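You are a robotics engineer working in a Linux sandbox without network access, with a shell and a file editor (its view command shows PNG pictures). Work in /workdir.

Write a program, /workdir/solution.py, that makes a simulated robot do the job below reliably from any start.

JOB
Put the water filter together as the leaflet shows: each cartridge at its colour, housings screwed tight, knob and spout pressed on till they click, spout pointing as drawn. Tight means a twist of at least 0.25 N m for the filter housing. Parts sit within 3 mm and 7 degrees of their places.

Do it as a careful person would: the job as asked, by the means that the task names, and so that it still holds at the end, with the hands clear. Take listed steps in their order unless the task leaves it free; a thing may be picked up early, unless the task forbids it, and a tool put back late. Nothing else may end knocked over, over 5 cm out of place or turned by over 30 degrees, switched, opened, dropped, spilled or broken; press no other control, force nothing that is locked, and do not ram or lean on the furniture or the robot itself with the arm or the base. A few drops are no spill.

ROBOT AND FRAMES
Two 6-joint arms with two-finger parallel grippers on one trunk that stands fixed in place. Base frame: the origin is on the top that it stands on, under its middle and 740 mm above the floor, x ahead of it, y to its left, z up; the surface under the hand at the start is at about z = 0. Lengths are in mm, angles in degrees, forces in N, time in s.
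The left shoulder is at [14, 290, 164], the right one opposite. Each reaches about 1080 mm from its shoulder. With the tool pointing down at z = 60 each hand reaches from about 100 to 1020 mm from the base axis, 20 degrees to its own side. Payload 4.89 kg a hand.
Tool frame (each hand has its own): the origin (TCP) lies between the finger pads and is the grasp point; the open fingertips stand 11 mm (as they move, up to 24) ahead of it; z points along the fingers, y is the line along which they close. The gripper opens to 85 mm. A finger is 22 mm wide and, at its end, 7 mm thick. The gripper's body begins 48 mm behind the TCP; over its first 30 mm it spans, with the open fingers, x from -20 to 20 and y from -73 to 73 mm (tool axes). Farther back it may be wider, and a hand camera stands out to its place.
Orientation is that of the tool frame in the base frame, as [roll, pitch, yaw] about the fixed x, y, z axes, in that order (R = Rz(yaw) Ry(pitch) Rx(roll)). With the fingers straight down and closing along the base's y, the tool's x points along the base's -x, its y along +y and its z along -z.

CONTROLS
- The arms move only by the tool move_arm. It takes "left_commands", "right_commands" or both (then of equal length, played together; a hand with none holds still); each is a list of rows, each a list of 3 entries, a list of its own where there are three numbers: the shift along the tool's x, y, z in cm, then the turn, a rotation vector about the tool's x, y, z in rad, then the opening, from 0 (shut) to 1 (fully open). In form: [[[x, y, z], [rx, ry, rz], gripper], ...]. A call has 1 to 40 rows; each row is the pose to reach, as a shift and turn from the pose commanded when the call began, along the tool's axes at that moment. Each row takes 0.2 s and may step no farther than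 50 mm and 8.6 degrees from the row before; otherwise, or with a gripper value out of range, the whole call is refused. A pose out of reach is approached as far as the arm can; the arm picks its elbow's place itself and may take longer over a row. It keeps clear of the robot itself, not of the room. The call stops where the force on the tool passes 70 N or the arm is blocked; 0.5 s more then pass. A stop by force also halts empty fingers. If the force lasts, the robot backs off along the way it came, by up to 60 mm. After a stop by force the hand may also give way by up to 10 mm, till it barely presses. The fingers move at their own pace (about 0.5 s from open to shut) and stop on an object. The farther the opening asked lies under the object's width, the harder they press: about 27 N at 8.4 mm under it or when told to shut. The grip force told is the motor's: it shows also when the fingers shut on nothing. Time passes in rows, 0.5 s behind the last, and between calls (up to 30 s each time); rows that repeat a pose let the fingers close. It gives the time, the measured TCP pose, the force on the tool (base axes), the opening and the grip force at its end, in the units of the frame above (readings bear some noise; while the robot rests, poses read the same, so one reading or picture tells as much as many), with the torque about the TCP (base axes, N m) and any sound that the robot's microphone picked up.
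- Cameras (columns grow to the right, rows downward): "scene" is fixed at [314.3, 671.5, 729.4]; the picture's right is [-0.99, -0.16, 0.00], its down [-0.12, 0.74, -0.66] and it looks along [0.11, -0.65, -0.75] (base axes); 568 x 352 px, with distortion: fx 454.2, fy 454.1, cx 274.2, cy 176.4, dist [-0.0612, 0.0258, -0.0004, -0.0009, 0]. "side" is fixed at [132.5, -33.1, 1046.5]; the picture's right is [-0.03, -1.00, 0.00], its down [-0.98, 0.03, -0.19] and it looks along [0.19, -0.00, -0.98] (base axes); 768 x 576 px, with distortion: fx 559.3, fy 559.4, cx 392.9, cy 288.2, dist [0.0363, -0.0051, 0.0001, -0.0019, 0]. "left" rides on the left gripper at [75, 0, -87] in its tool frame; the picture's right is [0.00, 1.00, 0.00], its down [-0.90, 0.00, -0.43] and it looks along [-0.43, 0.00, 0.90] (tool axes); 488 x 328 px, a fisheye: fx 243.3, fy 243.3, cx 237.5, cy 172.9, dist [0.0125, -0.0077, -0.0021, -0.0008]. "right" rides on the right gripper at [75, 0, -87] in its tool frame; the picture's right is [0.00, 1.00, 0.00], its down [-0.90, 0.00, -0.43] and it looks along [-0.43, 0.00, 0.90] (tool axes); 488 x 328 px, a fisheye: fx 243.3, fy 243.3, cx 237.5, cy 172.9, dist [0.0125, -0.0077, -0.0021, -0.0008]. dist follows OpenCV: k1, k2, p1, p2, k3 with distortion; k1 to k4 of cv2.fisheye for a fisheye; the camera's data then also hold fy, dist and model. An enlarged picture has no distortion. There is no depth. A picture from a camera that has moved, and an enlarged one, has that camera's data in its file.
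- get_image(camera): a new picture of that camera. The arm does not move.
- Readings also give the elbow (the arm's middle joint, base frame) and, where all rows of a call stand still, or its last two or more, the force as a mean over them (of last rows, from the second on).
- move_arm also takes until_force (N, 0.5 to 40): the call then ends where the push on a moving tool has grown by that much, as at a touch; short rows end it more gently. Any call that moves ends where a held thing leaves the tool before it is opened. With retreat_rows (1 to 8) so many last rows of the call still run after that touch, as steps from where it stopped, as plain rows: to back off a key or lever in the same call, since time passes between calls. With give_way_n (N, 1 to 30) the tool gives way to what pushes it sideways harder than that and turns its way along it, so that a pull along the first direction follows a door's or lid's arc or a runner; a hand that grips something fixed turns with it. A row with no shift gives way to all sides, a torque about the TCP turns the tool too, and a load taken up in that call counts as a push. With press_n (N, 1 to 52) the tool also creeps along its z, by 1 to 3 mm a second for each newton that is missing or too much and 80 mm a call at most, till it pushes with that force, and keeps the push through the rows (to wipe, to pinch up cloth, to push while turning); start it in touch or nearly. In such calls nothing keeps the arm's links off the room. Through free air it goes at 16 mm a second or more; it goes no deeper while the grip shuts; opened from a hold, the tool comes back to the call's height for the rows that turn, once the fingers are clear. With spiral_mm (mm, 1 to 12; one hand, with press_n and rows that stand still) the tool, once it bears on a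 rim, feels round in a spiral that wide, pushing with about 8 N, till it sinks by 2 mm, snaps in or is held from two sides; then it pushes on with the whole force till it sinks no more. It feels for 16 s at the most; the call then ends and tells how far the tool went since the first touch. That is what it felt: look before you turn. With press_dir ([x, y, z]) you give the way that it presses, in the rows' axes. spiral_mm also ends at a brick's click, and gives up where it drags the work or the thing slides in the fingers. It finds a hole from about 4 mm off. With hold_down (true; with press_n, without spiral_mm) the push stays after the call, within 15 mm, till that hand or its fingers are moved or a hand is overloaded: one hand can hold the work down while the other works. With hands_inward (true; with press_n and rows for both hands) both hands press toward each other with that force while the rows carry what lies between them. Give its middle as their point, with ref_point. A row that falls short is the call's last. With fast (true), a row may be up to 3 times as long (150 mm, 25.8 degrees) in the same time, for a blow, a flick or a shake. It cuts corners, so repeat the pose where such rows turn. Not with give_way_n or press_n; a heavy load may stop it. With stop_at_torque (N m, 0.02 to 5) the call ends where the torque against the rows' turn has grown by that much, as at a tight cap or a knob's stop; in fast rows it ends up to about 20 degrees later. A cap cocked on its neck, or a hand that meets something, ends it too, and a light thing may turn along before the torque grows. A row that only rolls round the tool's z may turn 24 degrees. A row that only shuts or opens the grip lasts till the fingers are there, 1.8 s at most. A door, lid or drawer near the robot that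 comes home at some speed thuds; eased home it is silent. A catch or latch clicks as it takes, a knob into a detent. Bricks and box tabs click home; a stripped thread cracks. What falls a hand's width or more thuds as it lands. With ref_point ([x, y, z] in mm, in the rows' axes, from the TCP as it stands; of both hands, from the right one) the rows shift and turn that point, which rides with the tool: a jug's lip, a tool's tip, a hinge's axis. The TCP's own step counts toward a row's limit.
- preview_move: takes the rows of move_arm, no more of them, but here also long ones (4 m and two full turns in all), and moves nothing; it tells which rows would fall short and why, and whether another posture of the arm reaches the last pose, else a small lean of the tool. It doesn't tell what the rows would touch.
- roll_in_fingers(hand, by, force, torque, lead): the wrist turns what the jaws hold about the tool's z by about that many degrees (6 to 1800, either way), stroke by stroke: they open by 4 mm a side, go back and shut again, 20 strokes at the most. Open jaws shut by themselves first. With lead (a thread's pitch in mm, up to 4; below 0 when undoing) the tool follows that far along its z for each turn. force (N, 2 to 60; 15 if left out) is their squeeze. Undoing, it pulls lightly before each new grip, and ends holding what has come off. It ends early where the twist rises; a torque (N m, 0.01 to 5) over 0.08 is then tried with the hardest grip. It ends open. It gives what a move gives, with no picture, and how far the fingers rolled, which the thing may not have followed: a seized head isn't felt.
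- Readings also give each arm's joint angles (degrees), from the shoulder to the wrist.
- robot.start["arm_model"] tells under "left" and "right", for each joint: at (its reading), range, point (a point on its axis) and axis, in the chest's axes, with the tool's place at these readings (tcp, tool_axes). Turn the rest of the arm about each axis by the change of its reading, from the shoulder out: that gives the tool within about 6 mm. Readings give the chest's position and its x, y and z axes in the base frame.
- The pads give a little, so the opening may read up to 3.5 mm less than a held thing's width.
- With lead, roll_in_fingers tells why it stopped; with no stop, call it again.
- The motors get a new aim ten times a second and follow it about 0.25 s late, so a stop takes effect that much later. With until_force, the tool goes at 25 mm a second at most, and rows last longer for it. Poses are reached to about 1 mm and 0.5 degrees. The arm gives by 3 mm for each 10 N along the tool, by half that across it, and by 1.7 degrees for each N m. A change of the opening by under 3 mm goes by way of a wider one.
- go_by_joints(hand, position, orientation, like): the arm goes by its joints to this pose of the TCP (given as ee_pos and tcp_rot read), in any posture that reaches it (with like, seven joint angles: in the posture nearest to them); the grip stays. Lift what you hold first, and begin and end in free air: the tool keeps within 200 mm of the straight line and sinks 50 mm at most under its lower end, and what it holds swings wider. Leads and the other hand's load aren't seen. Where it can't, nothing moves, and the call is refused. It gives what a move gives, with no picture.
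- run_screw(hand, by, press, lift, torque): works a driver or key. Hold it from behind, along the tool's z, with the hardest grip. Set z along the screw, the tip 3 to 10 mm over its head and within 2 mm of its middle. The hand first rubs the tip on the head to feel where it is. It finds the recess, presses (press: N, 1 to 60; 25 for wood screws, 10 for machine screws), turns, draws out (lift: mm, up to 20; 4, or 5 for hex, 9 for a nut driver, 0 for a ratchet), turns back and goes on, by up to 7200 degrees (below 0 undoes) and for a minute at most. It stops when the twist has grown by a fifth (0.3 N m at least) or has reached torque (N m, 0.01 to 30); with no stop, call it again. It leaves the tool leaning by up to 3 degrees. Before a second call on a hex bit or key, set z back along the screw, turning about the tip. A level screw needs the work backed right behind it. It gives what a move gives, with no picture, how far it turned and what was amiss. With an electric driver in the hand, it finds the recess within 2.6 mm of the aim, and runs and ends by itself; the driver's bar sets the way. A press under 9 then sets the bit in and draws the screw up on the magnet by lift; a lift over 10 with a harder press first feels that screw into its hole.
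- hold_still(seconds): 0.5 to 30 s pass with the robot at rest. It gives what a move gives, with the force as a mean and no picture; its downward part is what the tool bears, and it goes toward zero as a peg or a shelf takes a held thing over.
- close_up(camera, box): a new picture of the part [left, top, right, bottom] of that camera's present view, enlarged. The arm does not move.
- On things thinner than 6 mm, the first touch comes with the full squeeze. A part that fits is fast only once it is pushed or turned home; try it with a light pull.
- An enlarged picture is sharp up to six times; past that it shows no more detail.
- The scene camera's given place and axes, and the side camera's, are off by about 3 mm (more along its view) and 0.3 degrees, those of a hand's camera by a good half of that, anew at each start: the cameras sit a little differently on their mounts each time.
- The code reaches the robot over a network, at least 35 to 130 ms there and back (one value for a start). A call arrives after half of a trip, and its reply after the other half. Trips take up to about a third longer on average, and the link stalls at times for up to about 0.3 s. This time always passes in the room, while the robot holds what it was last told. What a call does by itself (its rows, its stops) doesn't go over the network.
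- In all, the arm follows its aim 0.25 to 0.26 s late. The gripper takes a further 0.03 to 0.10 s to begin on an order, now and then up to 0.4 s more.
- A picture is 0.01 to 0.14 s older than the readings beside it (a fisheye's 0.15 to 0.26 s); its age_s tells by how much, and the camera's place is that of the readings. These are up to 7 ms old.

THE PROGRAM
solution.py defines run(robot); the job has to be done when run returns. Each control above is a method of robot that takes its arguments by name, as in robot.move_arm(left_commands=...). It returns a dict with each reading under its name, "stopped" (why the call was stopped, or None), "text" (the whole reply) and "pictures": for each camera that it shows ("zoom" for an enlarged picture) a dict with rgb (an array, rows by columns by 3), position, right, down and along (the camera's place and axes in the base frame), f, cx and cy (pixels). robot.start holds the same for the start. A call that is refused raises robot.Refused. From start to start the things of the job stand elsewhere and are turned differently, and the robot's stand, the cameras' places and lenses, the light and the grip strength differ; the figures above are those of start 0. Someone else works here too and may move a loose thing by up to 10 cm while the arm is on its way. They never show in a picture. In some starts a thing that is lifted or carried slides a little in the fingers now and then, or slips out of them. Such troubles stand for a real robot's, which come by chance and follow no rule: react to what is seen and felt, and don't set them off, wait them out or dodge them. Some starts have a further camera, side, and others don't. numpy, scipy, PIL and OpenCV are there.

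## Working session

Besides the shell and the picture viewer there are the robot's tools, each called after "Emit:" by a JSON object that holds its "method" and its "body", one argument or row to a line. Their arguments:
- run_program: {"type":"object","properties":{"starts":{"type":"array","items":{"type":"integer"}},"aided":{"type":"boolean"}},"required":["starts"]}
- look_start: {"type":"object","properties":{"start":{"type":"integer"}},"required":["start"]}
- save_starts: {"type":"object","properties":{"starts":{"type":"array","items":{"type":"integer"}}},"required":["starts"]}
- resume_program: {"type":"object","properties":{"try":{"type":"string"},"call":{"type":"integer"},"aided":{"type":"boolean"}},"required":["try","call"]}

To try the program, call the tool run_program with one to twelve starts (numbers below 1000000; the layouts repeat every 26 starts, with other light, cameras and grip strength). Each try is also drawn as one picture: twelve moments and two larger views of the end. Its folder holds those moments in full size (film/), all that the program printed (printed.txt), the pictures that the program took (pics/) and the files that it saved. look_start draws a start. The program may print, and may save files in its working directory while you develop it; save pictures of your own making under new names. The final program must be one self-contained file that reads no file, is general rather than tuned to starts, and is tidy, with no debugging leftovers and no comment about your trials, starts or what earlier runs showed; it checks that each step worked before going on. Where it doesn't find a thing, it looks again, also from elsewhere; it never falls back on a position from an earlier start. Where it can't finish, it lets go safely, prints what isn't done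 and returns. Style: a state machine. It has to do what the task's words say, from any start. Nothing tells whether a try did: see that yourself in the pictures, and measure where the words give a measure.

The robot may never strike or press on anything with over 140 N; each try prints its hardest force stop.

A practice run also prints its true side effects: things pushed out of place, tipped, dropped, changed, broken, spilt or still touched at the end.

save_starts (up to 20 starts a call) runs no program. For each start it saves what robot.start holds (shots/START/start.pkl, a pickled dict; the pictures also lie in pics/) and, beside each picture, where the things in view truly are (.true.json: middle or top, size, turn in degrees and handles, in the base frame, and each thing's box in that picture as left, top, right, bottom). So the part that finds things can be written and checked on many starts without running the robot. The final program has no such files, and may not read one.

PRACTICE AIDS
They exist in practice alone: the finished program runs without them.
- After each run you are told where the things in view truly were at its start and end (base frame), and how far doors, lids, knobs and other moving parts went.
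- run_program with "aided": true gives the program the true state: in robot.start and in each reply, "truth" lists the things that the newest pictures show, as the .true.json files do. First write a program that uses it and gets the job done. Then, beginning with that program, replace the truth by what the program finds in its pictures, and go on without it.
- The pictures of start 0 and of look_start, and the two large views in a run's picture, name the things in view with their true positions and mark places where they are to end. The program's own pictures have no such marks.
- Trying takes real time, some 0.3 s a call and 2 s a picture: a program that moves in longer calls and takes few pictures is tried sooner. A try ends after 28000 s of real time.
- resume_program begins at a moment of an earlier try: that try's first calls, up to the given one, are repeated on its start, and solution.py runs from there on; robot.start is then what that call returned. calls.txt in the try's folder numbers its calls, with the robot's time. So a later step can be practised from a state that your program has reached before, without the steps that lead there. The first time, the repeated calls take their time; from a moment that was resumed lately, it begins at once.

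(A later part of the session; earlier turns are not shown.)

View /tmp/m.png

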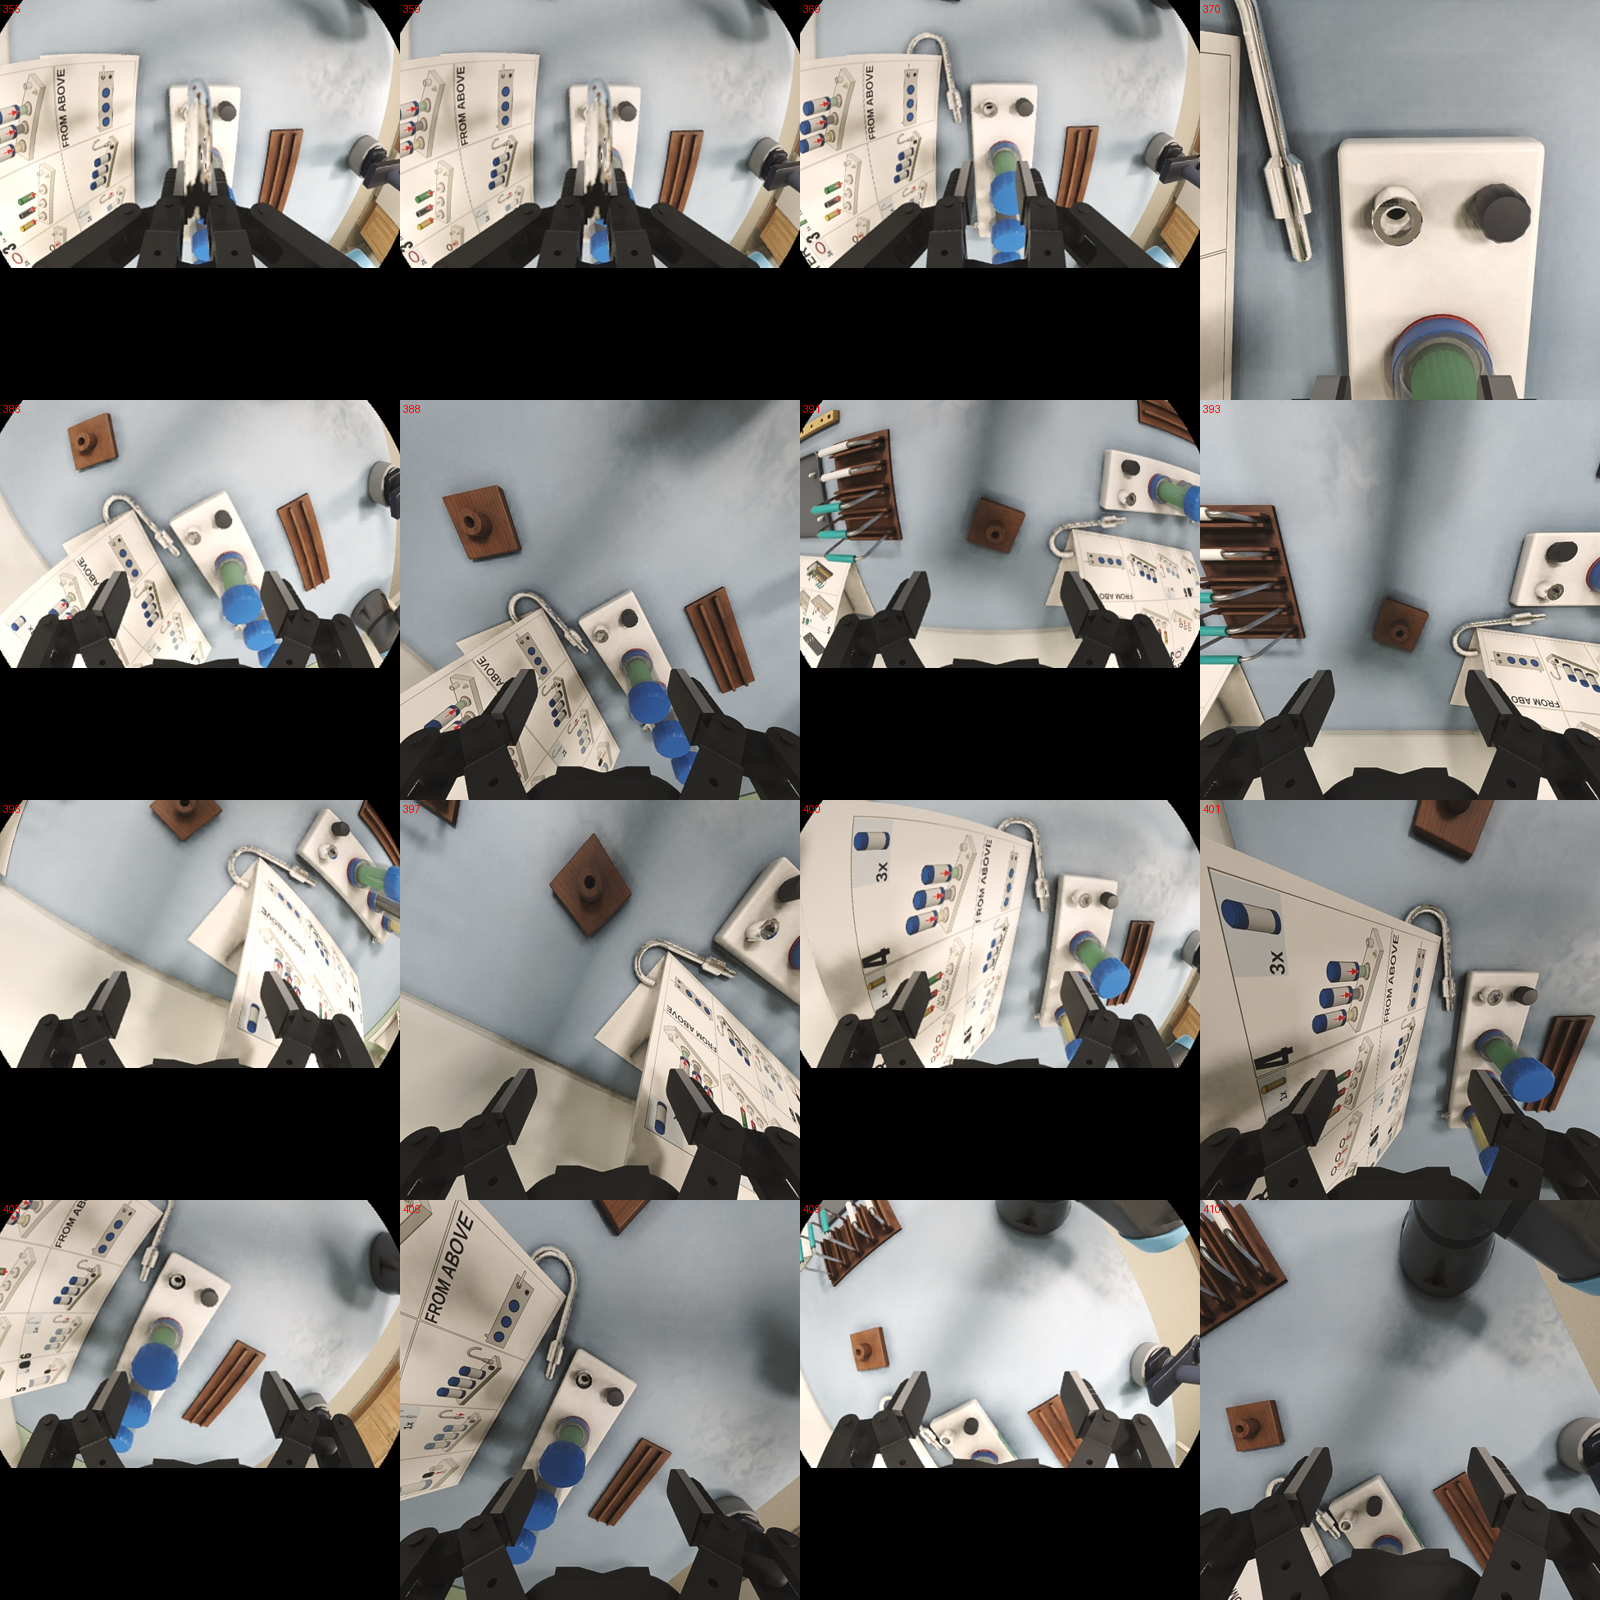

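```bash
cd /workdir && sed -n 95,118p src/c_parts.py; sed -n 1,60p src/d_vision.py; sed -n 120,400p src/d_vision.py
```

```text
                                     Solid(Pose((0, 655, 0)), (1200, 300, 1200))])

SEAL = Kind("seal", [post(0.6, 4.8, 27.7, "red", taper=(2, 2))], hole=post(1.9, 2.1, 23.5),
            width=56, pinch=(0, 0, 4.3), depth=7.8, seat=31.5, entry=47, push=3,
            tilts=(0, 70), leans=(10, 20, 35, 50, 80))
CARTRIDGES = [Kind(f"{colour} cartridge", [post(0, 90, 17.55, colour, taper=(0.7, 1))],
                   width=36, pinch=(0, 0, 74), depth=14, seat=47, entry=63, push=6, leans=(15, 30, 55, 70, 80))
              for colour in ("yellow", "black", "green")]
HOUSING = Kind("housing", [post(0, 12, 28, "blue"), post(12, 89, 25), post(89, 117, 27.2, "blue", taper=(7.5, 4.4))],
               hole=post(11.9, 12.1, 24), width=55, pinch=(0, 0, 102), depth=15, seat=34.6, entry=47, push=8,
               tilts=(0, 90, 180), leans=(15, 30, 65, 78, 102, 115, 150))
KNOB = Kind("knob", [post(0, 24, 12.65, "black", taper=(4.8, 2.7))],
            width=26, pinch=(0, 0, 15), depth=9, seat=35, entry=48, push=15)
SPOUT = Kind("spout", [post(27, 54, 10.4, "chrome"),
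                       Solid(Pose((0, 0, 13.5)), (5.6, 13.5), "chrome",
                             np.r_[circle(4.1, -13.5), circle(5.6, -11.5), circle(5.6, 13.5)]),
                       Solid(Pose((0, 0, 57)), (5, 3), "crease", np.r_[circle(10.4, -3), circle(5, 3)]), *gooseneck()],
             width=10, pinch=(3, 0, 128), depth=24, seat=33, entry=59, push=15, tilts=(90,))
ANY_SPOUT = Kind("spout that points any way", [post(0, 162, 11), post(105, 162, 66)])
SPOUT_SUPPORT, FALLEN_SUPPORT = 0.39, 0.48      # a poorer fit is a mistake
TUBE_PINCHES, TUBE_DEPTH = [(0, 0, 80), (0, 0, 100), (0, 0, 66)], 6     # for a spout that has fallen


@dataclass(eq=False)
# ---------------------------------------------------------------------------------------------
# Seeing
# ---------------------------------------------------------------------------------------------

TABLE_AREA = vec(-100, -560), vec(760, 680)
FISHEYE_CIRCLE = 268


def ramp(values, low, high):
    return np.clip((values - low) / (high - low), 0, 1)


def sample(image, pixels):
    pixels = np.asarray(pixels, np.float32)
    return cv2.remap(image, pixels[..., 0], pixels[..., 1], cv2.INTER_LINEAR, borderMode=cv2.BORDER_REPLICATE)


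def paint(mask, polygon, value=1):
    cv2.fillPoly(mask, [np.round(np.clip(polygon, -5000, 5000) * 16).astype(np.int32)], value, shift=4)


def tool_of(picture):
    """Where the tool was when its camera took a picture."""
    axes = Rotation.from_matrix(np.transpose([picture[name] for name in ("right", "down", "along")]))
    return Pose(picture["position"], axes.as_matrix()) @ CAMERA.inverse()


class View:
    """A hand camera's picture, with the place from which it was taken."""

    def __init__(self, picture, tool, mount, robot_spheres, cast=None):
        self.tool, self.mount = tool, mount
        self.rgb = picture["rgb"].astype(np.float32)
        self.size = vec(*self.rgb.shape[1::-1])
        self.focal, self.centre = picture["f"], vec(picture["cx"], picture["cy"]) - 0.5
        self.is_fisheye = picture.get("model") == "fisheye"
        self.angles = np.linspace(0, 1.5, 1500)
        powers = self.angles[:, None] ** vec(1, 3, 5, 7, 9)
        self.radii = powers @ vec(1, *picture["dist"]) if self.is_fisheye else np.tan(self.angles)
        self.radii = np.maximum.accumulate(self.radii)
        self.blind = self.robot_mask(robot_spheres)
        self.light = np.log(cv2.GaussianBlur(self.rgb, (0, 0), 0.6) + 4)
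        self.cast = self.table_colour() if cast is None else cast
        self.shades = {}

    @property
    def pose(self):
        return self.tool @ self.mount

    def pixels(self, points):
        """Where points given in the camera's frame appear."""
        aside = np.maximum(np.hypot(points[..., 0], points[..., 1]), 1e-9)
        radius = np.interp(np.arctan2(aside, points[..., 2]), self.angles, self.radii)
        return self.centre + self.focal * (radius / aside)[..., None] * points[..., :2]

    def project(self, points):
        return self.pixels(self.pose.inverse()(points))

    def onto(self, pixels, height):
        """The points at this height that the pixels show."""

    def outline(self, solid, placed, spacing=4):
        """Points along the outline of a solid, whose frame is `placed` in the camera's frame."""
        facing = Pose(R=turn_onto(UP, unit(placed(solid.pose.p)))).inverse()
        points = facing(placed(solid.hull))
        flat = points[:, :2] / np.maximum(points[:, 2:], 1)
        order = cv2.convexHull(flat.astype(np.float32), returnPoints=False).ravel()
        loop = solid.hull[np.r_[order, order[0]]]
        way = np.r_[0, np.cumsum(norm(np.diff(self.pixels(placed(loop)), axis=0)) + 1e-6)]
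        stops = np.linspace(0, way[-1], int(np.clip(way[-1] / spacing, 16, 240)), endpoint=False)
        points, onward = (np.stack([np.interp(stops + step, way, column, period=way[-1]) for column in loop.T], 1)
                          for step in (0, 0.5))
        along = unit(self.pixels(placed(onward)) - self.pixels(placed(points)))
        return points, along[:, ::-1] * (1, -1)

    def silhouette(self, solid, pose):
        placed = self.pose.inverse() @ pose
        return self.pixels(placed(self.outline(solid, placed, 3)[0]))

    def edges(self, pixels, normals, colour, reach):
        """Along each normal: how far out the part's edge lies, and how clear it is (0 to 1)."""
        blur = 0.9 if self.is_fisheye else 1.5
        steps = np.arange(-np.ceil(reach + 3 * blur), np.ceil(reach + 3 * blur) + 0.1, 0.5)
        lines = pixels[:, None] + steps[:, None] * normals[:, None]
        contrast = norm(gaussian_filter1d(sample(self.rgb, lines), 1.6 * blur, axis=1, order=1)) * 5 * blur
        if colour in ("chrome", "crease"):
            fall = contrast / 70
        else:
            fall = -gaussian_filter1d(sample(self.shade(colour), lines), 2 * blur, axis=1, order=1) * 6 * blur
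        liking = np.tanh(fall) * np.exp(-0.5 * (steps / reach) ** 2) * (np.abs(steps) <= reach) * self.shows(lines)
        rows, rough = np.arange(len(pixels)), liking.argmax(axis=1)
        close = np.abs(steps - steps[rough, None]) <= 1.2 * blur
        best = np.clip((contrast * close).argmax(axis=1), 1, len(steps) - 2)
        before, peak, after = (contrast[rows, best + i] for i in (-1, 0, 1))
        vertex = np.clip((after - before) / np.maximum(2 * (2 * peak - before - after), 1e-6), -1, 1)
        return steps[best] + 0.5 * vertex, ramp(fall[rows, rough], 0.08, 0.45) * (liking[rows, rough] > 0)


@dataclass
class Fit:
    pose: Pose
    mount_error: Pose = Pose()
    support: float = 0      # the share of the outline that lies on edges, in the direction where it is least
    evidence: float = 0     # how many points of the outline lie on edges, less a part of those that don't


def visible_outline(view, kind, placed, others, spacing):
    """The coloured outline of a thing, without what the robot or other things hide."""
    eye, in_room = placed.inverse().p, view.pose @ placed
    for solid in kind.solids:
        if solid.colour is None:
            continue
        points, normals = view.outline(solid, placed, spacing)
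        pixels = view.pixels(placed(points))
        free = view.shows(pixels) & view.shows(pixels + 2 * normals)
        onward = unit(eye - points)
        for piece in kind.solids:
            if piece is not solid:
                free &= ~piece.hides(eye, points + (-8 if piece.colour == solid.colour else 3) * onward, 0)
        for thing in others:
            free &= ~thing.hides(view.pose.p, in_room(points + 9 * onward), 2)
        if free.any():
            yield solid.colour, points[free], pixels[free], normals[free]


def fit(views, thing, spread, reach, others=(), held=False, mount_spread=(0,) * 6):
    """Move a thing, and if asked the camera's mount, until its outline lies on the pictures' edges.

    `spread` tells how far it may shift and turn: about its middle along the base's axes or, when
    it is held, about the TCP along the tool's. The first search for edges goes `reach` mm wide.
    """
    pivot = Pose() if held else Pose(thing.middle)
    scale = vec(*spread, *mount_spread)
    active = np.eye(12)[scale > 0] * scale

    def poses(x):
        values = x @ active
        return pivot @ nudge(values[:6]) @ pivot.inverse() @ thing.pose, nudge(values[6:])

    def placed(view, pose, mount_error):
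        return ((view.mount if held else view.pose) @ mount_error).inverse() @ pose

    def find_marks(x, reach):
        for view in views:
            here = placed(view, *poses(x))
            density = view.focal / norm(here(thing.kind.height / 2 * UP))
            for colour, points, pixels, normals in visible_outline(view, thing.kind, here, others,
                                                                   3 if view.is_fisheye else 6):
                offsets, clarity = view.edges(pixels, normals, colour, max(reach * density, 2))
                yield view, points, pixels + offsets[:, None] * normals, normals, clarity, max(0.6, 0.2 * density)

    def misses(x):
        now = poses(x)
        return np.concatenate([((view.pixels(placed(view, *now)(points)) - found) * normals).sum(axis=1) / noise
                               for view, points, found, normals, _, noise in marks])

    x = np.zeros(len(active))
    for width in (reach, reach / 2, reach / 4, 0.8):
        marks = list(find_marks(x, width))
        if not marks:
            return Fit(thing.pose)
        clarity = np.concatenate([mark[4] for mark in marks])
        slopes = np.stack([misses(x + 0.01 * e) - misses(x - 0.01 * e) for e in np.eye(len(x))], axis=1) / 0.02
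        for slack in (2 + width, 1.5 + width / 2, 1.5 + width / 4, 1.5):
            miss = misses(x)
            weight = 0.25 * clarity / (1 + (miss / slack) ** 2) ** 2
            information = slopes.T @ (slopes * weight[:, None]) + np.eye(len(x))
            x = x - np.linalg.solve(information, slopes.T @ (weight * miss) + x)
    borne = (np.abs(misses(x)) < 2) * clarity
    facing = np.concatenate([mark[3] for mark in marks]) @ circle(1, 0, 12)[:6, :2].T
    weights = facing ** 4 + 0.03
    return Fit(*poses(x), np.min(borne @ weights / (weights.sum(axis=0) + 1)), np.sum(borne - 0.25))


def best_fit(views, kind, guesses, spread, reach, others=(), held=False):
    """Fit from several first guesses. The first is the likeliest, and stands unless another is clearly better."""
    def refined(pose):
        return fit(views, Thing(kind, pose), spread, reach, others, held)

    likeliest = refined(guesses[0])
    if likeliest.support > (0.68 if kind.colour == "chrome" else 0.85):
        return likeliest
    best = max(map(refined, guesses[1:]), key=lambda found: found.evidence, default=likeliest)
    if best.evidence < 1.1 * max(likeliest.evidence, 0) + 2:
        return likeliest
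    return max((best, refined(best.pose)), key=lambda found: found.evidence)


def fit_held(view, load):
    """How a part sits in the fingers, where it may have slid or swung."""
    kind, step = load.kind, min(np.degrees(7 / norm(load.pose.p)), 8)
    slides = [-slide * view.tool.R[2] for slide in (0, 6, 12, 19, 27)]
    swings = sorted(np.r_[-np.arange(step, 18, step), np.arange(0, 18, step)], key=abs)
    sways, sway_spread = ((0, -4, 4), 2) if kind is SPOUT else ((0,), 0.5)
    guesses = [Pose(slide, turn(X, sway) @ turn(Y, swing)) @ load.pose
               for slide, swing, sway in product(slides, swings, sways)]
    return best_fit([view], kind, guesses, (2, 0.5, 2, sway_spread, 2, 0), 3 if kind is SPOUT else 5, held=True)


def has_hole(view, end, radius):
    """Whether a sharp edge runs round the middle of a part's end, as the rim of a hole does and a shadow does not."""
    spokes = np.stack([circle(share * radius, 0, 36) for share in np.linspace(0.15, 0.75, 41)], axis=1)
    light = gaussian_filter1d(sample(view.light.mean(axis=2), view.project(end(spokes))), 1, axis=0, mode="wrap")
    sharp, soft = (gaussian_filter1d(light, blur, axis=1, mode="nearest") for blur in (1.5, 4))
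    return np.median(np.abs(sharp - soft)[:, 8:32].max(axis=1)) > 0.011


def find_plate(view, colour, length, width, height, yaws, sides=(1, 1, 1, 1), others=()):
    """The level rectangle at this height whose edges stand out best, and their share that shows.

    `sides` weighs its front, rear, left and right edge.
    """
    cell, size, best = 3, 440, (-1, None)
    middle = np.r_[np.mean(TABLE_AREA, axis=0), height]
    steps = cell * (np.arange(size) - size / 2)
    grid = middle + np.stack(np.meshgrid(steps, steps, [0]), axis=-1)[:, :, 0]
    pixels = view.project(grid)
    free = view.shows(pixels) & np.all((grid[..., :2] > TABLE_AREA[0]) & (grid[..., :2] < TABLE_AREA[1]), axis=-1)
    for thing in others:
        free &= thing.distance(grid) > 12
    plan = cv2.GaussianBlur(sample(view.shade(colour), pixels), (0, 0), 0.8)
    rises = np.stack([cv2.Sobel(plan, cv2.CV_32F, *order) / 2 * free for order in ((1, 0), (0, 1))], axis=-1)
    half_length, half_width = round(length / 2 / cell), round(width / 2 / cell)
    for yaw in yaws:
        spin = cv2.getRotationMatrix2D((size / 2, size / 2), float(yaw), 1)
        turned = cv2.warpAffine(rises, spin, (size, size)) @ turn(UP, yaw)[:2, :2].astype(np.float32)
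        ends, flanks = np.moveaxis(turned / (norm(turned)[..., None] + 0.15), 2, 0)
        ends, flanks = (cv2.boxFilter(image ** 3, -1, box, normalize=False, borderType=cv2.BORDER_CONSTANT)
                        for image, box in ((ends, (1, 2 * half_width + 1)), (flanks, (2 * half_length + 1, 1))))
        score = (sides[0] * np.roll(flanks, half_width, 0) - sides[1] * np.roll(flanks, -half_width, 0)
                 + sides[2] * np.roll(ends, half_length, 1) - sides[3] * np.roll(ends, -half_length, 1))
        score /= 2 * np.dot(sides, (half_length, half_length, half_width, half_width))
        row, column = np.unravel_index(score.argmax(), score.shape)
        if score[row, column] > best[0]:
            place = upright(middle * (1, 1, 0), yaw)((steps[column], steps[row], 0))
            best = score[row, column], upright(place, yaw)
    return best


def postures(kind, tilts, step=15):
    """The poses in which a part rests on the table at these tilts, with its middle over the origin."""
    for tilt in tilts:
        rolls = (90, -90) if kind is SPOUT else (0,)
        yaws = range(0, 180 if kind in CARTRIDGES and tilt == 90 else 360, step) if tilt % 180 else (0,)
        yield from (kind.resting(turn(UP, yaw) @ turn(Y, tilt) @ turn(UP, roll)) for roll, yaw in product(rolls, yaws))


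def grain(image):
    """The edges of a picture as vectors of twice their angle, so that it does not matter which side is darker."""
    across, down = (cv2.Sobel(np.atleast_3d(image), cv2.CV_32F, *order).reshape(*image.shape[:2], -1) / 8
                    for order in ((1, 0), (0, 1)))
    doubled = np.stack([across ** 2 - down ** 2, 2 * across * down], axis=-1).mean(axis=2)
    return doubled / (norm(doubled)[..., None] + 0.02 ** 2)


def find_lying(view, kind, around, reach, others=()):
    """Poses in which a part may lie within reach of a point, going by its outline from above; the best first."""
    cell, half = 1.5, kind.height / 2 + 20
    steps = np.arange(-reach - half, reach + half, cell)
    pixels = view.project(corners(around[0] + steps, around[1] + steps, [kind.width / 2]))
    pixels = pixels.reshape(len(steps), -1, 2).swapaxes(0, 1)
    plan = sample(cv2.GaussianBlur(view.light, (0, 0), view.scale(around) * cell / 3), pixels)
    edges = grain(plan) * (view.shows(pixels) * sample(uncovered(view, kind, others), pixels))[..., None]
    edges, found = cv2.GaussianBlur(edges, (0, 0), 1), []
    for posture in postures(kind, [90], step=4):
        shape = np.zeros((int(2 * half / cell),) * 2, np.float32)
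        for solid in kind.solids:
            paint(shape, cv2.convexHull(np.float32(posture(solid.hull)[:, :2] + half) / cell))
        stencil = grain(cv2.GaussianBlur(shape, (0, 0), 0.8) / 4)
        _, score, _, (column, row) = cv2.minMaxLoc(cv2.matchTemplate(edges, stencil, cv2.TM_CCORR))
        place = around[:2] + steps[[column, row]] + half
        found.append((score / norm(stencil).sum(), posture.shifted((*place, 0))))
    return [pose for _, pose in sorted(found, key=lambda item: -item[0])]


def flank_scores(views, fields, places, axes):
    """For rows of the spout's places and axes: how well both flanks of its tube lie on edges, from 0 to 1."""
    points, ways, radii = SPOUT.spine
    total = seen = 0
    for view, field in zip(views, fields):
        centres = view.pose.inverse()(places[:, None] + points @ axes.swapaxes(1, 2))
        aside = radii * unit(np.cross(ways @ axes.swapaxes(1, 2) @ view.pose.R, centres))
        flanks = [view.pixels(centres + sign * aside) for sign in (1, -1)]
        x, y = np.moveaxis(unit(flanks[0] - flanks[1]), -1, 0)
        a, b = ((sample(field, flank) * np.stack([x * x - y * y, 2 * x * y], axis=-1)).sum(axis=-1) for flank in flanks)
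        shown = view.shows(flanks[0]) & view.shows(flanks[1])
        total, seen = total + (shown * (a + b + 2 * np.minimum(a, b)) / 4).sum(axis=1), seen + shown.mean(axis=1)
    return total / len(points) / np.maximum(seen, 0.85 * len(views))


def fit_spout(views, guesses, others):
    """Fit the standing or lying spout, whose reflections mislead a plain fit unless it starts very near.

    So it is first searched for by ever smaller random changes to the best poses so far.
    """
    random, middle = np.random.default_rng(0), SPOUT.spine[0].mean(axis=0)
    places, axes = np.array([pose.p for pose in guesses]), np.array([pose.R for pose in guesses])
    is_lying, scales = guesses[0].tilt > 45, [float(view.scale(guesses[0](middle))) for view in views]
    grains = [grain(scale * cv2.GaussianBlur(view.light, (0, 0), 0.35 * scale)) * (view.blind == 0)[..., None]
              for view, scale in zip(views, scales)]
    for spread in (8, 6, 5, 4, 3, 2, 1.5, 1):
        picks = random.integers(len(places), size=1500)
        shift, tip, roll = random.normal(size=(3, len(picks), 3)) * spread * random.random((len(picks), 1)) ** 0.5
        twist = (0.8 if is_lying else 0.05) * tip + 2.5 * roll[:, :1] * axes[picks, :, 2]
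        turned = Rotation.from_rotvec(np.radians(twist)).as_matrix() @ axes[picks]
        moved = places[picks] + ((axes[picks] - turned) @ middle + shift if is_lying else 0.08 * shift)
        places, axes = np.r_[places, moved], np.r_[axes, turned]
        if is_lying:
            lowest = (places[:, 2:] + axes[:, 2] @ SPOUT.skin.T).min(axis=1)
            places[:, 2] += np.clip(lowest, 0, SEAL.seat) - lowest
        fields = [cv2.GaussianBlur(image, (0, 0), (0.45 + spread / 5) * scale) for image, scale in zip(grains, scales)]
        scores = flank_scores(views, fields, places, axes) - is_lying * (np.abs(axes[:, 2, 1]) < 0.7)
        best = np.argsort(-scores)[:60]
        places, axes = places[best], axes[best]
    spread = (2, 2, 2, 2, 2, 4) if is_lying else (1.5, 1.5, 1, 0.4, 0.4, 3)
    found = fit(views, Thing(SPOUT, Pose(places[0], axes[0])), spread, 2.5, others)
    return Fit(found.pose, support=np.sqrt(found.support * max(scores.max(), 0)))


def fit_standing_spout(view, feet, others):
    """The best fit of a spout that stands at one of these points, whichever way it points."""
    return fit_spout([view], [upright(foot, yaw) for foot, yaw in product(feet, range(0, 360, 10))], others)


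def fit_fallen_spout(views, around, reach, others):
    """The best fit of a spout that lies within reach of a point, flat or with one end on something."""
    guesses, fits = find_lying(views[-1], SPOUT, around, reach, others), []
    while guesses and len(fits) < 5:
        alike = [guess for guess in guesses if norm(guess.p - guesses[0].p) < 30]
        guesses = [guess for guess in guesses if guess not in alike]
        fits.append(fit_spout(views, alike[:8], others))
        if not is_possible(views[-1], Thing(SPOUT, fits[-1].pose), others):
            fits[-1].support *= 0.75
    return max(fits, key=lambda found: found.support)


def match(view, thing, free, reach):
    """Slide a part to where its colour fills its silhouette and stops there; also tell how well.

    Only the pixels that are `free` count.
    """
```

```bash
cd /workdir && sed -n 150,225p src/e_scene.py; sed -n 60,125p src/f_arm.py; sed -n 20,150p src/g_plan.py
```

```text
    def likely_poses(self, part, view, tilts):
        """The ways of resting about its place that match a picture best, for a part that may have fallen."""
        kind, others = part.kind, self.others(part)
        free = uncovered(view, kind, others)
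        found = [match(view, Thing(kind, pose), free, 55) for pose in rests(kind, tilts, part.middle, others)]
        return [thing.pose for _, thing in sorted(found, key=lambda item: -item[0])[:25]]

    def identify(self, part, view, zooms):
        """Find out how a part rests, be it askew on something else; tell whether it is there at all.

        The last of the enlarged pictures is taken from the view.
        """
        kind, others = part.kind, self.others(part)
        if kind is SPOUT:
            part.close_looks = tuple(zooms)
            return self.confirm(part, view, fit_fallen_spout(zooms, part.middle, 50, others), FALLEN_SUPPORT)
        guesses = [part.pose] + self.likely_poses(part, view, kind.tilts)
        if 90 in kind.tilts:
            guesses += find_lying(view, kind, part.middle, 55)[:8]
        found = best_fit(zooms, kind, guesses, (4, 4, 0, 0, 0, 5), 5, others)
        if kind.leans and len(zooms) > 1:
            guesses = [found.pose] + self.likely_poses(part, view, kind.leans)
            askew = best_fit(zooms, kind, guesses, (4, 4, 5, 5, 5, 5), 5, others)
            is_flipped = askew.pose.axis[2] * found.pose.axis[2] < -0.99     # and so it would have to float
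            found = askew if askew.evidence > 1.3 * max(found.evidence, 10) and not is_flipped else found
        if kind is SEAL and found.pose.tilt < 7:
            found.pose = Pose(found.pose.p)
        return self.confirm(part, view, found)

    def measure(self, part, view, closer):
        """Find a part's place exactly, from a close view and its enlargement; tell whether it is there at all."""
        kind, others = part.kind, self.others(part)
        if kind is SPOUT and part.is_standing:
            is_in_holder = self.holder and self.holder.distance(part.pose.p[None])[0] < 0
            found = fit_standing_spout(closer, [self.spout_foot if is_in_holder else part.pose.p], others)
        elif kind is SPOUT:
            found = fit_spout([*part.close_looks, closer], [part.pose], others)
        else:
            found = best_fit([closer], kind, [part.pose], (4, 4, 0, 0, 0, 5 * part.is_lying), 8, others)
        return self.confirm(part, view, found)

    def confirm(self, part, view, found, least_for_spout=SPOUT_SUPPORT):
        """Take over a fit or, if it is too poor, dismiss the part."""
        seen = Thing(part.kind, found.pose)
        if part.kind is SPOUT:
            is_there = found.support > least_for_spout
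        else:
            score, leniency = self.score([view], seen, self.others(part)) or 1, 1 if seen.is_standing else 0.6
            is_there = found.support > 0.25 * leniency and score >= part.kind.least_score * leniency
        is_there = is_there and not self.is_mounted(seen)
        if is_there:
            part.pose = found.pose
        else:
            self.dismiss(part)
        return is_there

    def dismiss(self, part):
        """Forget a part, and don't be taken in by it again."""
        self.loose.remove(part)
        self.mirages.append(part)

    def room(self, points, part):
        """How far points are from all but this part. The robot counts as bigger, as it is hard to work near it."""
        robot = [MAST[0].distance(points) - 60] + [foot.distance(points) - 110 for foot in ARM_FEET]
        return np.min([thing.distance(points) for thing in self.others(part)] + robot, axis=0)

    def free_spots(self, part, radius):
        """Places on the table with this much room around them, the best first."""
        spots = self.base.pose(corners(np.arange(-360, 361, 40), np.arange(-300, 61, 40), [10]))
        room = self.room(spots, part) - radius
        order = np.argsort(norm(spots - part.middle) - 5 * np.minimum(room, 60))
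        return [spots[i] * (1, 1, 0) for i in order if room[i] > 0 and spots[i, 0] > 100]

    def read_labels(self, view):
        """The cartridges in the order of the colours on the base's front."""
        patch = corners(np.linspace(-30, 30, 21), [0], (-6, -4, 4, 6))
        return self.kinematics.joints(self.pose)

    @property
    def gap(self):
        return float(self.reading("finger_gap"))

    @property
    def held(self):
        """The load where it is in the room, as a list of one thing or none."""
        return [Thing(self.load.kind, self.pose @ self.load.pose)] if self.load else []

    def look(self, box=None):
        """A picture from the hand camera, or an enlarged part of it."""
        if box:
            picture = self.rig.call("close_up", camera=self.side, box=box)["pictures"]["zoom"]
        else:
            picture = self.rig.call("get_image", camera=self.side)["pictures"][self.side]
        arms = (joined(arm.spheres(arm.joints), without="link ends") for arm in self.rig.arms)
        links = [np.c_[centres[0], radii] for centres, radii in arms]
        tool = tool_of(picture).shifted(-self.camera_offset)
        view = View(picture, tool, self.mount, np.concatenate([MAST_SPHERES, *links]), self.cast)
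        self.cast = view.cast
        return view

    def zoom(self, view, points):
        """An enlarged picture of the part of a view that shows these points."""
        pixels = view.project(points)
        middle, half = (pixels.min(axis=0) + pixels.max(axis=0)) / 2, np.ptp(pixels, axis=0).max() / 2 + 25
        middle = np.clip(middle, 40, view.size - 40)
        return self.look(np.clip([middle - half, middle + half], 0, view.size).round().astype(int).ravel().tolist())

    def closer(self, view, part, solids=slice(None)):
        """A picture that is good enough to measure a part in: chrome needs an enlarged one."""
        if part.kind.colour != "chrome":
            return view
        return self.zoom(view, part.pose(np.concatenate([solid.hull for solid in part.kind.solids[solids]])))

    def find_load(self, view):
        """See how the held part sits in the fingers; tell whether it shows."""
        view = self.closer(view, self.held[0], slice(3))
        hand = hand_spheres(self.gap)
        view.blind = view.robot_mask(np.c_[view.tool(hand[:, :3]), hand[:, 3]])
        found = fit_held(view, self.load)
        if found.support < (0.45 if self.load.kind is SPOUT else 0.3):
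            return False
        self.load.pose = found.pose
        return True

    def spheres(self, qs, gap=None, load=None):
        hand = hand_spheres(self.gap if gap is None else gap)
        if load:
            hand = np.r_[hand, np.c_[load.skin, np.zeros(len(load.skin))]]
        return self.kinematics.spheres(qs, hand)

    def room(self, qs, gap=None, load=None, ignore=(), other=None):
        """For rows of joint angles: the distances that TRAVEL_ROOM lists."""
        links = self.spheres(qs, gap, load)
        centres, radii = joined(links, without="shoulder")
        scene = self.rig.scene
        distances = [thing.distance(centres) for thing in scene.things + scene.unsure if thing not in ignore]
        to_things = (np.min([centres[..., 2] + WORK_ROOM[0], *distances], axis=0) - radii).min(axis=1)
        to_itself = np.min([sphere_gap(links[a], links[b]) for a in ("hand", "wrist")
                            for b in ("shoulder", "upper arm")], axis=0)
        centres, radii = joined(links, without="link ends")
        to_mast = np.min([(solid.distance(centres) - radii).min(axis=1) for solid in MAST], axis=0)
        others = joined(self.other.spheres(self.other.joints if other is None else other), without="link ends")
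    hold: Pose      # the tool in the part's frame
    goal: Goal
    cost: float
    setbacks: int = 0

    @property
    def tool(self):
        return self.part.pose @ self.hold


def slant(tool):
    return 180 - tool.tilt


def holds(part, lean, goal):
    """The ways to hold a part with the tool this far off its axis, each from the firmest to the slightest.

    A part is held by its top, unless it is to lie on its side: then by its foot, or anywhere if it lies already.
    """
    kind = part.kind
    pinches, depth, yaws, leans = [kind.pinch], kind.depth, range(0, 360, 15), {lean, -lean}
    ends = [Pose()]
    if kind is SPOUT and part.is_lying:
        pinches, depth, leans = TUBE_PINCHES, TUBE_DEPTH, [lean]     # with the plug on the camera's side
    elif kind is SPOUT:
        yaws = (0, 180)
    elif goal is Goal.ON_SIDE and part.is_lying:
        ends, pinches = [Pose(), kind.reversal], [kind.pinch, kind.height / 2 * UP]
    elif goal is Goal.ON_SIDE:
        ends = [kind.reversal]
    offsets = [(0, share) for share in (1, 0.75, 0.55, 0.3)]
    if kind is SEAL:    # where it leans on something, the pads' edges will do
        offsets += product((7, -7), (0.75, 0.3))
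    for end, pinch, yaw, lean in product(ends, pinches, yaws, leans):
        tool = end @ tool_pose(pinch, yaw, lean)
        yield [tool @ Pose((aside, 0, share * depth - fingertip(kind.width))) for aside, share in offsets]


def effort(arm, tool, width, part=None, slack=0, play=FINGER_PLAY):
    """How awkward it is to hold a part of this width at a tool pose and above it; infinite where it can't be done."""
    qs = [arm.kinematics.reach(tool.raised(height)) for height in (0, HOVER / 3, HOVER)]
    if any(q is None for q in qs):
        return np.inf
    spare = np.concatenate([arm.room(qs, gap, ignore=[part], other=PARKS[0]) - WORK_ROOM
                            for gap in {width, width + play}])
    if spare.min() < -slack:
        return np.inf
    cramped = np.maximum(14 - spare.min(axis=1), 0).mean()
    elbow, swing, roll = qs[0][[2, 4, 5]]
    folded = np.maximum([elbow - 145, abs(swing - 90) - 40, 0.1 * (abs(roll) - 120)], 0).sum()
    return slant(tool) + 2 * cramped + folded


def placings(arm, part, hold, goal, seat, slack=0):
    """The part's poses at its goal that this hold allows, each with its cost, the best first."""
    kind, found = part.kind, []
    if goal is Goal.SEAT:
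        lift = 3.5 - min(hand_bottom(hold, kind.width), 0)
        for yaw in range(0, 360, 15) if kind is not SPOUT else range(-105, 106, 15) if part.is_lying else [0]:
            pose = seat @ upright((0, 0, 0), yaw)
            tool = (pose @ hold).raised(lift)
            view_across = tool.R[:, 0] @ seat.R[:, 1]
            cost = effort(arm, tool, kind.width, part, slack)
            if kind is SPOUT and part.is_lying and effort(arm, tool @ BACK_OFF, kind.width, part, slack) == np.inf:
                continue
            found.append((cost + 8 * (1 - abs(view_across)) + 4 * view_across, pose))
    else:
        posture = kind.resting(turn(Y, 90 * (goal is Goal.ON_SIDE)) @ turn(UP, -heading(hold.axis)))
        posture = posture.raised(np.clip(-hand_bottom(posture @ hold, kind.width), 0, 5 * slack))
        radius = (kind.height if goal is Goal.ON_SIDE else kind.width) / 2 + 25
        for rank, spot in enumerate(arm.rig.scene.free_spots(part, radius)[:30]):
            poses = [upright(spot, yaw) @ posture for yaw in range(0, 360, 30)]
            found += [(effort(arm, pose @ hold, kind.width, part, slack) + rank, pose) for pose in poses]
            if sum(cost < np.inf for cost, _ in found) >= 12:
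                break
    return sorted((item for item in found if item[0] < np.inf), key=lambda item: item[0])


def grasps(rig, parts, lean, goal, seat, failed):
    """The best grasps on these parts from which they can be taken to the goal. Those that have failed come last,
    and are left out after the second time.
    """
    found = []
    for arm, part in product(rig.arms, parts):
        kind, placing_costs = part.kind, {}
        for depths in holds(part, lean, goal):
            tool = part.pose @ depths[0]
            if slant(tool) > 62 or abs(tool.R[2, 1]) > 0.55 or arm.kinematics.reach(tool) is None:
                continue
            costs = (effort(arm, part.pose @ hold, kind.width, part) + 10 * i for i, hold in enumerate(depths))
            cost, hold = next(((cost, hold) for cost, hold in zip(costs, depths) if cost < np.inf), (np.inf, None))
            if hold is None:
                continue
            alike = tuple(np.r_[hold.R[0 if kind is SPOUT else 2:].ravel(), hold.p[2] / 100].round(2))
            if alike not in placing_costs:
                options = placings(arm, part, hold, goal, seat)
                placing_costs[alike] = options[0][0] if options else np.inf
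            turning = np.abs(arm.kinematics.joints(tool) - arm.joints).max()
            cost += placing_costs[alike] + 0.03 * turning + 6 * (not arm.other.is_parked())
            cost += 0.01 * norm(tool.p - seat.p) + 0.03 * norm(tool.p - arm.kinematics.base)
            cost += 30 * abs(tool.R[2, 1]) + (0, 30, np.inf)[min(sum(is_close(tool, other) for other in failed), 2)]
            eye = (tool.raised(HOVER) @ CAMERA).p
            cost += 25 * any(solid.hides(eye, part.middle[None], 15)[0] for solid in MAST)
            if kind is SPOUT:
                cost += 25 * (hold.R[0, 0] > 0.5)   # the gooseneck would hide the plug from the camera
                hand = hand_spheres(kind.width + FINGER_PLAY)
                cost += 0 if np.all(part.distance((part.pose @ hold)(hand[:, :3])) > hand[:, 3]) else np.inf
            if cost < np.inf:
                found.append(Grasp(arm, part, hold, goal, cost))
    return sorted(found, key=lambda grasp: grasp.cost)[:8]


def tactics(part):
    """The goals and leans with which to try to take a part, in the order of choice."""
    if part.kind is SPOUT:
        return [(Goal.SEAT, lean) for lean in ((60, 75, 45, 90) if part.is_lying else (0, 15, 30, 45))]
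    if part.kind is SEAL and part.is_lying:
        return []
    if part.is_standing:
        by_table = [(Goal.UPRIGHT, lean) for lean in (0, 30, 45, 60)]
        return [(Goal.SEAT, 0), (Goal.SEAT, 15), *by_table, (Goal.SEAT, 30)]
    by_top = [(Goal.UPRIGHT, lean) for lean in (60, 70, 45, 90, 30) if part.is_lying]
    return by_top + [(Goal.ON_SIDE, lean) for lean in ((90, 70, 45) if part.is_lying else (45, 60, 35))]


def shoves(rig, part, blocked):
    """Arms, with the poses between which their shut fingers can push a part to more room, the best first.

    `blocked` lists the directions in which it has been felt not to move.
    """
    obstacles = rig.scene.others(part) + MAST + ARM_FEET
```

```bash
cd /workdir && cat dev/ds.py | head -60; cat runs/035_start118/pics/315_zoom.json; cat runs/035_start118/pics/314_right.json; sed -n 1,75p src/e_scene.py; sed -n 60,120p src/d_vision.py
```

```text
import pickle,glob,sys,re,numpy as np,cv2,json
sys.path.insert(0,'/workdir/dev')
from mont import mont
from lays import things
np.set_printoptions(precision=2,suppress=True,linewidth=180)
def load_src(g):
    for f in sorted(glob.glob('/workdir/src/*.py')): exec(compile(open(f).read(),f,'exec'),g)
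def logs(pat='01[23]'):
    for f in sorted(glob.glob(f'/workdir/runs/{pat}_start*/log.pkl')):
        yield int(re.search(r'start(\d+)',f).group(1)),pickle.load(open(f,'rb'))['log']
def basexy(s):
    T=things(s%26); b=[t['centre'] for t in T if 'base' in t['name']]
    if b: return np.array([b[0][0]-8.5,b[0][1],0])
    h=max([t['centre'] for t in T if 'tall plate' in t['name']]); return np.array([h[0]-93-8.5,h[1]+610,0])
def mkview(g,e,cast=None,mount=None):
    d=e['reply']; S=[]
    for k in('left','right'):
        K=g['Kinematics'](k,(60,420 if k=='left' else -420))
        T=g['Pose'](d[k+'_ee_pos'],g['Rotation'].from_euler('xyz',d[k+'_tcp_rot'],degrees=True).as_matrix())
        if k==e['side']:
            p=e['pic']; T=g['Pose'](p['position'],g['Rotation'].from_matrix(np.array([p['right'],p['down'],p['along']]).T).as_matrix())@g['CAMERA'].inverse()
        for c,r in K.spheres(K.joints(T),g['hand_spheres'](d[k+'_finger_gap'])).values(): S.append(np.c_[c[0],r])
    return g['View'](e['pic'],g['tool_of'](e['pic']),mount or g['CAMERA'],np.concatenate(S),cast)
def draw(g,v,ths,z=2,blind=True,others=()):
    im=cv2.resize(v.rgb.astype(np.uint8)[...,::-1],None,fx=z,fy=z,interpolation=cv2.INTER_CUBIC)
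    if blind:
        cs,_=cv2.findContours(cv2.resize(v.blind,None,fx=z,fy=z,interpolation=cv2.INTER_NEAREST),cv2.RETR_LIST,cv2.CHAIN_APPROX_NONE); cv2.drawContours(im,cs,-1,(255,255,0),1)
    for t in ths:
        if t.kind.colour is None:
            for so in t.kind.solids: cv2.polylines(im,[np.round((v.silhouette(so,t.pose)+.5)*z-.5).astype(np.int32)],True,(255,0,255),1)
        for col,P,px,n in g['visible_outline'](v,t.kind,v.pose.inverse()@t.pose,others,3):
            for u in px: cv2.circle(im,tuple(np.round(((u+.5)*z-.5)*16).astype(int)),12,(255,0,255),-1,cv2.LINE_AA,4)
    return im
def truth_things(g,s):
    K={'sediment cartridge':g['CARTRIDGES'][0],'carbon cartridge':g['CARTRIDGES'][1],'mineral cartridge':g['CARTRIDGES'][2],'filter housing':g['HOUSING'],'filter tap knob':g['KNOB'],'filter seal':g['SEAL']}
    Thing,upright,Pose=g['Thing'],g['upright'],g['Pose']; out=[Thing(g['BASE'],upright(basexy(s)+[.5,0,0],-90))]; T=things(s%26)
    for t in T:
        c=np.array(t['centre'])
        if t['name'] in K: out.append(Thing(K[t['name']],upright([c[0],c[1],t['foot_top_z'][0]])))
        if t['name']=='water filter leaflet': out.append(Thing(g['LEAFLET'],upright(c*[1,1,0],t['yaw'])@Pose((0,-96,0))))
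        if t['name']=='filter spout':
            P=upright([c[0],c[1],20],t['yaw'])@Pose((-28.3,0,0)); out+=[Thing(g['SPOUT'],P),Thing(g['HOLDER'],upright(P.p*[1,1,0],t['yaw']-25))]
    S=[t for t in T if t['name']=='filter seal']
    out.append(Thing(g['BOARD'],upright(np.mean([t['centre'] for t in S],0)*[1,1,0],S[0]['yaw'])))
    return out
{"position": [486.7, -260.7, 297.2], "right": [0.9946, 0.1039, 0.0073], "down": [0.0911, -0.9019, 0.4222], "along": [0.0504, -0.4192, -0.9064], "f": 562.6, "cx": 245.3, "cy": 189.4, "age_s": 0.193}{"position": [486.7, -260.7, 297.2], "right": [0.9946, 0.1036, 0.0072], "down": [0.0909, -0.9019, 0.4221], "along": [0.0502, -0.4192, -0.9065], "f": 243.3, "cx": 237.5, "cy": 172.9, "fy": 243.3, "dist": [0.0125, -0.0077, -0.0021, -0.0008], "model": "fisheye", "age_s": 0.197}# ---------------------------------------------------------------------------------------------
# Knowing what stands where
# ---------------------------------------------------------------------------------------------

FARTHEST_MOVE = 130     # a thing that seems to have been moved farther is a mistake, unless it has fallen


class Scene:
    """What is known to stand on the table. The parts that are home count as pieces of the base."""

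    def __init__(self):
        self.base = self.leaflet = self.board = self.holder = None
        self.bounds = Thing(UNSEEN, Pose())
        self.loose = []
        self.mounted = {}   # the solids of the parts that are home, by kind and spot
        self.mirages = []   # what was taken for a part, but was not there at a closer look
        self.unsure = []    # where the spout may stand, while it is not known where it is
        self.upset = False  # whether a part may have fallen over

    @property
    def things(self):
        fixed = (self.bounds, self.base, self.leaflet, self.board, self.holder)
        return [thing for thing in fixed if thing] + self.loose

    @property
    def spout_foot(self):
        return self.holder.pose.raised(SPOUT_IN_HOLDER).p

    def others(self, thing):
        return [other for other in self.things if other is not thing]

    def parts(self, kind):
        return [part for part in self.loose if part.kind is kind]

    def forget(self, kind):
        self.loose = [part for part in self.loose if part.kind is not kind]

    def mount(self, part, spot):
        """Make a part that is home a piece of the base."""
        self.loose.remove(part)
        seat = Pose((*spot, part.kind.seat))
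        self.mounted[part.kind, spot] = [Solid(seat @ solid.pose, solid.half) for solid in part.kind.solids]
        self.base.kind = Kind(BASE.name, sum(self.mounted.values(), BASE.solids))

    def unmount(self, kind, spot):
        """Make a part that may have been knocked a loose one again."""
        del self.mounted[kind, spot]
        self.base.kind = Kind(BASE.name, sum(self.mounted.values(), BASE.solids))
        self.loose.append(Thing(kind, self.base.pose @ Pose((*spot, kind.seat)), is_doubtful=True))

    def is_mounted(self, part):
        """Whether what was taken for a loose part is one that is home already."""
        return any(kind is part.kind and norm(part.pose.p - self.base.pose((*spot, kind.seat))) < 4
                   for kind, spot in self.mounted)

    def find_stand(self, views, kind, known, in_front=()):
        """The base, the board or the holder: checked where it was, or else searched for."""
        others = self.loose + list(in_front)
        length, width, height = 2 * kind.solids[0].half

        def refined(view, pose, reach):
            return fit([view], Thing(kind, pose), vec(1, 1, 0, 0, 0, 100 / length) * reach / 2, reach, others)

        def best(fits):
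            return max(fits, key=lambda found: found.support, default=Fit(None))

        found = best(refined(view, known.pose, 6) for view in views if known)
        if found.support < 0.55:
            avoided = [thing for thing in (self.base, self.board, self.holder, self.bounds)
                       if thing and thing is not known and thing.kind is not UNSEEN]
            fits = []
            for view in views:
                score, pose = find_plate(view, kind.colour, length, width, min(height, 27), range(-90, 90, 3),
                                         others=avoided)
                poses = [pose, pose @ upright((0, 0, 0), 180)]
        """The points at this height that the pixels show."""
        flat = (pixels - self.centre) / self.focal
        angle = np.interp(norm(flat), self.radii, self.angles)[..., None]
        ray = np.concatenate([np.sin(angle) * unit(flat), np.cos(angle)], axis=-1) @ self.pose.R.T
        return self.pose.p + ray * ((height - self.pose.p[2]) / np.minimum(ray[..., 2:], -0.01))

    def scale(self, point):
        """Pixels per mm at a point."""
        return self.focal / norm(point - self.pose.p)

    def shows(self, pixels):
        within = np.clip(pixels, 2, self.size - 3)
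        column, row = np.moveaxis(within.round().astype(int), -1, 0)
        return np.all(within == pixels, axis=-1) & (self.blind[row, column] == 0)

    def robot_mask(self, spheres):
        """Where the robot, or the lens's rim, covers the table."""
        mask = np.zeros(self.rgb.shape[:2], np.uint8)
        if self.is_fisheye:
            mask = cv2.circle(mask + 1, tuple(self.centre.round().astype(int)), FISHEYE_CIRCLE, 0, -1)
        for centre, radius in zip(self.pose.inverse()(spheres[:, :3]), spheres[:, 3]):
            distance = norm(centre)
            if centre[2] > 0.3 * distance and distance > 1.6 * radius:
                rim = circle(radius, np.sqrt(distance ** 2 - radius ** 2), 20)
                paint(mask, self.pixels(rim @ turn_onto(UP, centre / distance).T))
        return mask

    def table_colour(self):
        """The table's red and blue against its green, which tells the colour of the light."""
        pixels = self.project(corners(np.linspace(130, 480, 30), np.linspace(-330, 480, 40), [0]))
        light = sample(self.light, pixels[None, self.shows(pixels)])[0]
        return np.median(light[:, ::2] - light[:, 1:2], axis=0)

    def shade(self, colour):
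        """How much each pixel looks like this colour: 0 for not at all, 1 for clearly."""
        if colour not in self.shades:
            self.shades[colour] = self.new_shade(colour).astype(np.float32)
        return self.shades[colour]

    def new_shade(self, colour):
        bright = self.light.mean(axis=2)
        usual = np.median(bright[self.blind == 0])
        red, blue = np.moveaxis(self.light[..., ::2] - self.light[..., 1:2] - self.cast, 2, 0)
        if colour == "black":
            span = int(min(self.focal * 80 / self.pose.p[2], 300))
            seen = np.where(self.blind, usual, bright)
            around = cv2.morphologyEx(seen, cv2.MORPH_CLOSE, np.ones((span, span), np.uint8))
            darkness = np.maximum(around - bright - 0.1, 0) / 0.8   # it goes on past 1, to stand out in a shadow
            return darkness * ramp(np.hypot(red - 0.09, blue + 0.06), 0.32, 0.16)
        if colour == "red":
            return ramp(np.expm1(red) * np.exp(self.light[..., 1] - usual), 0.15, 0.55) * ramp(red + blue, -0.1, 0.1)
        if colour == "brown":
            return ramp(red, 0.14, 0.32) * ramp(-blue - red, 0.2, 0.05)
        if colour == "yellow":
            return ramp(-blue - np.abs(red), 0.05, 0.3)
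        if colour == "green":
            return ramp(np.minimum(-red, -blue), 0.1, 0.3)
        if colour == "blue":
            return ramp(blue - red, 0.1, 0.45) * ramp(blue, 0, 0.1)
        return 2 * bright + 3 * (red - blue) if colour == "white" else -2 * bright
```

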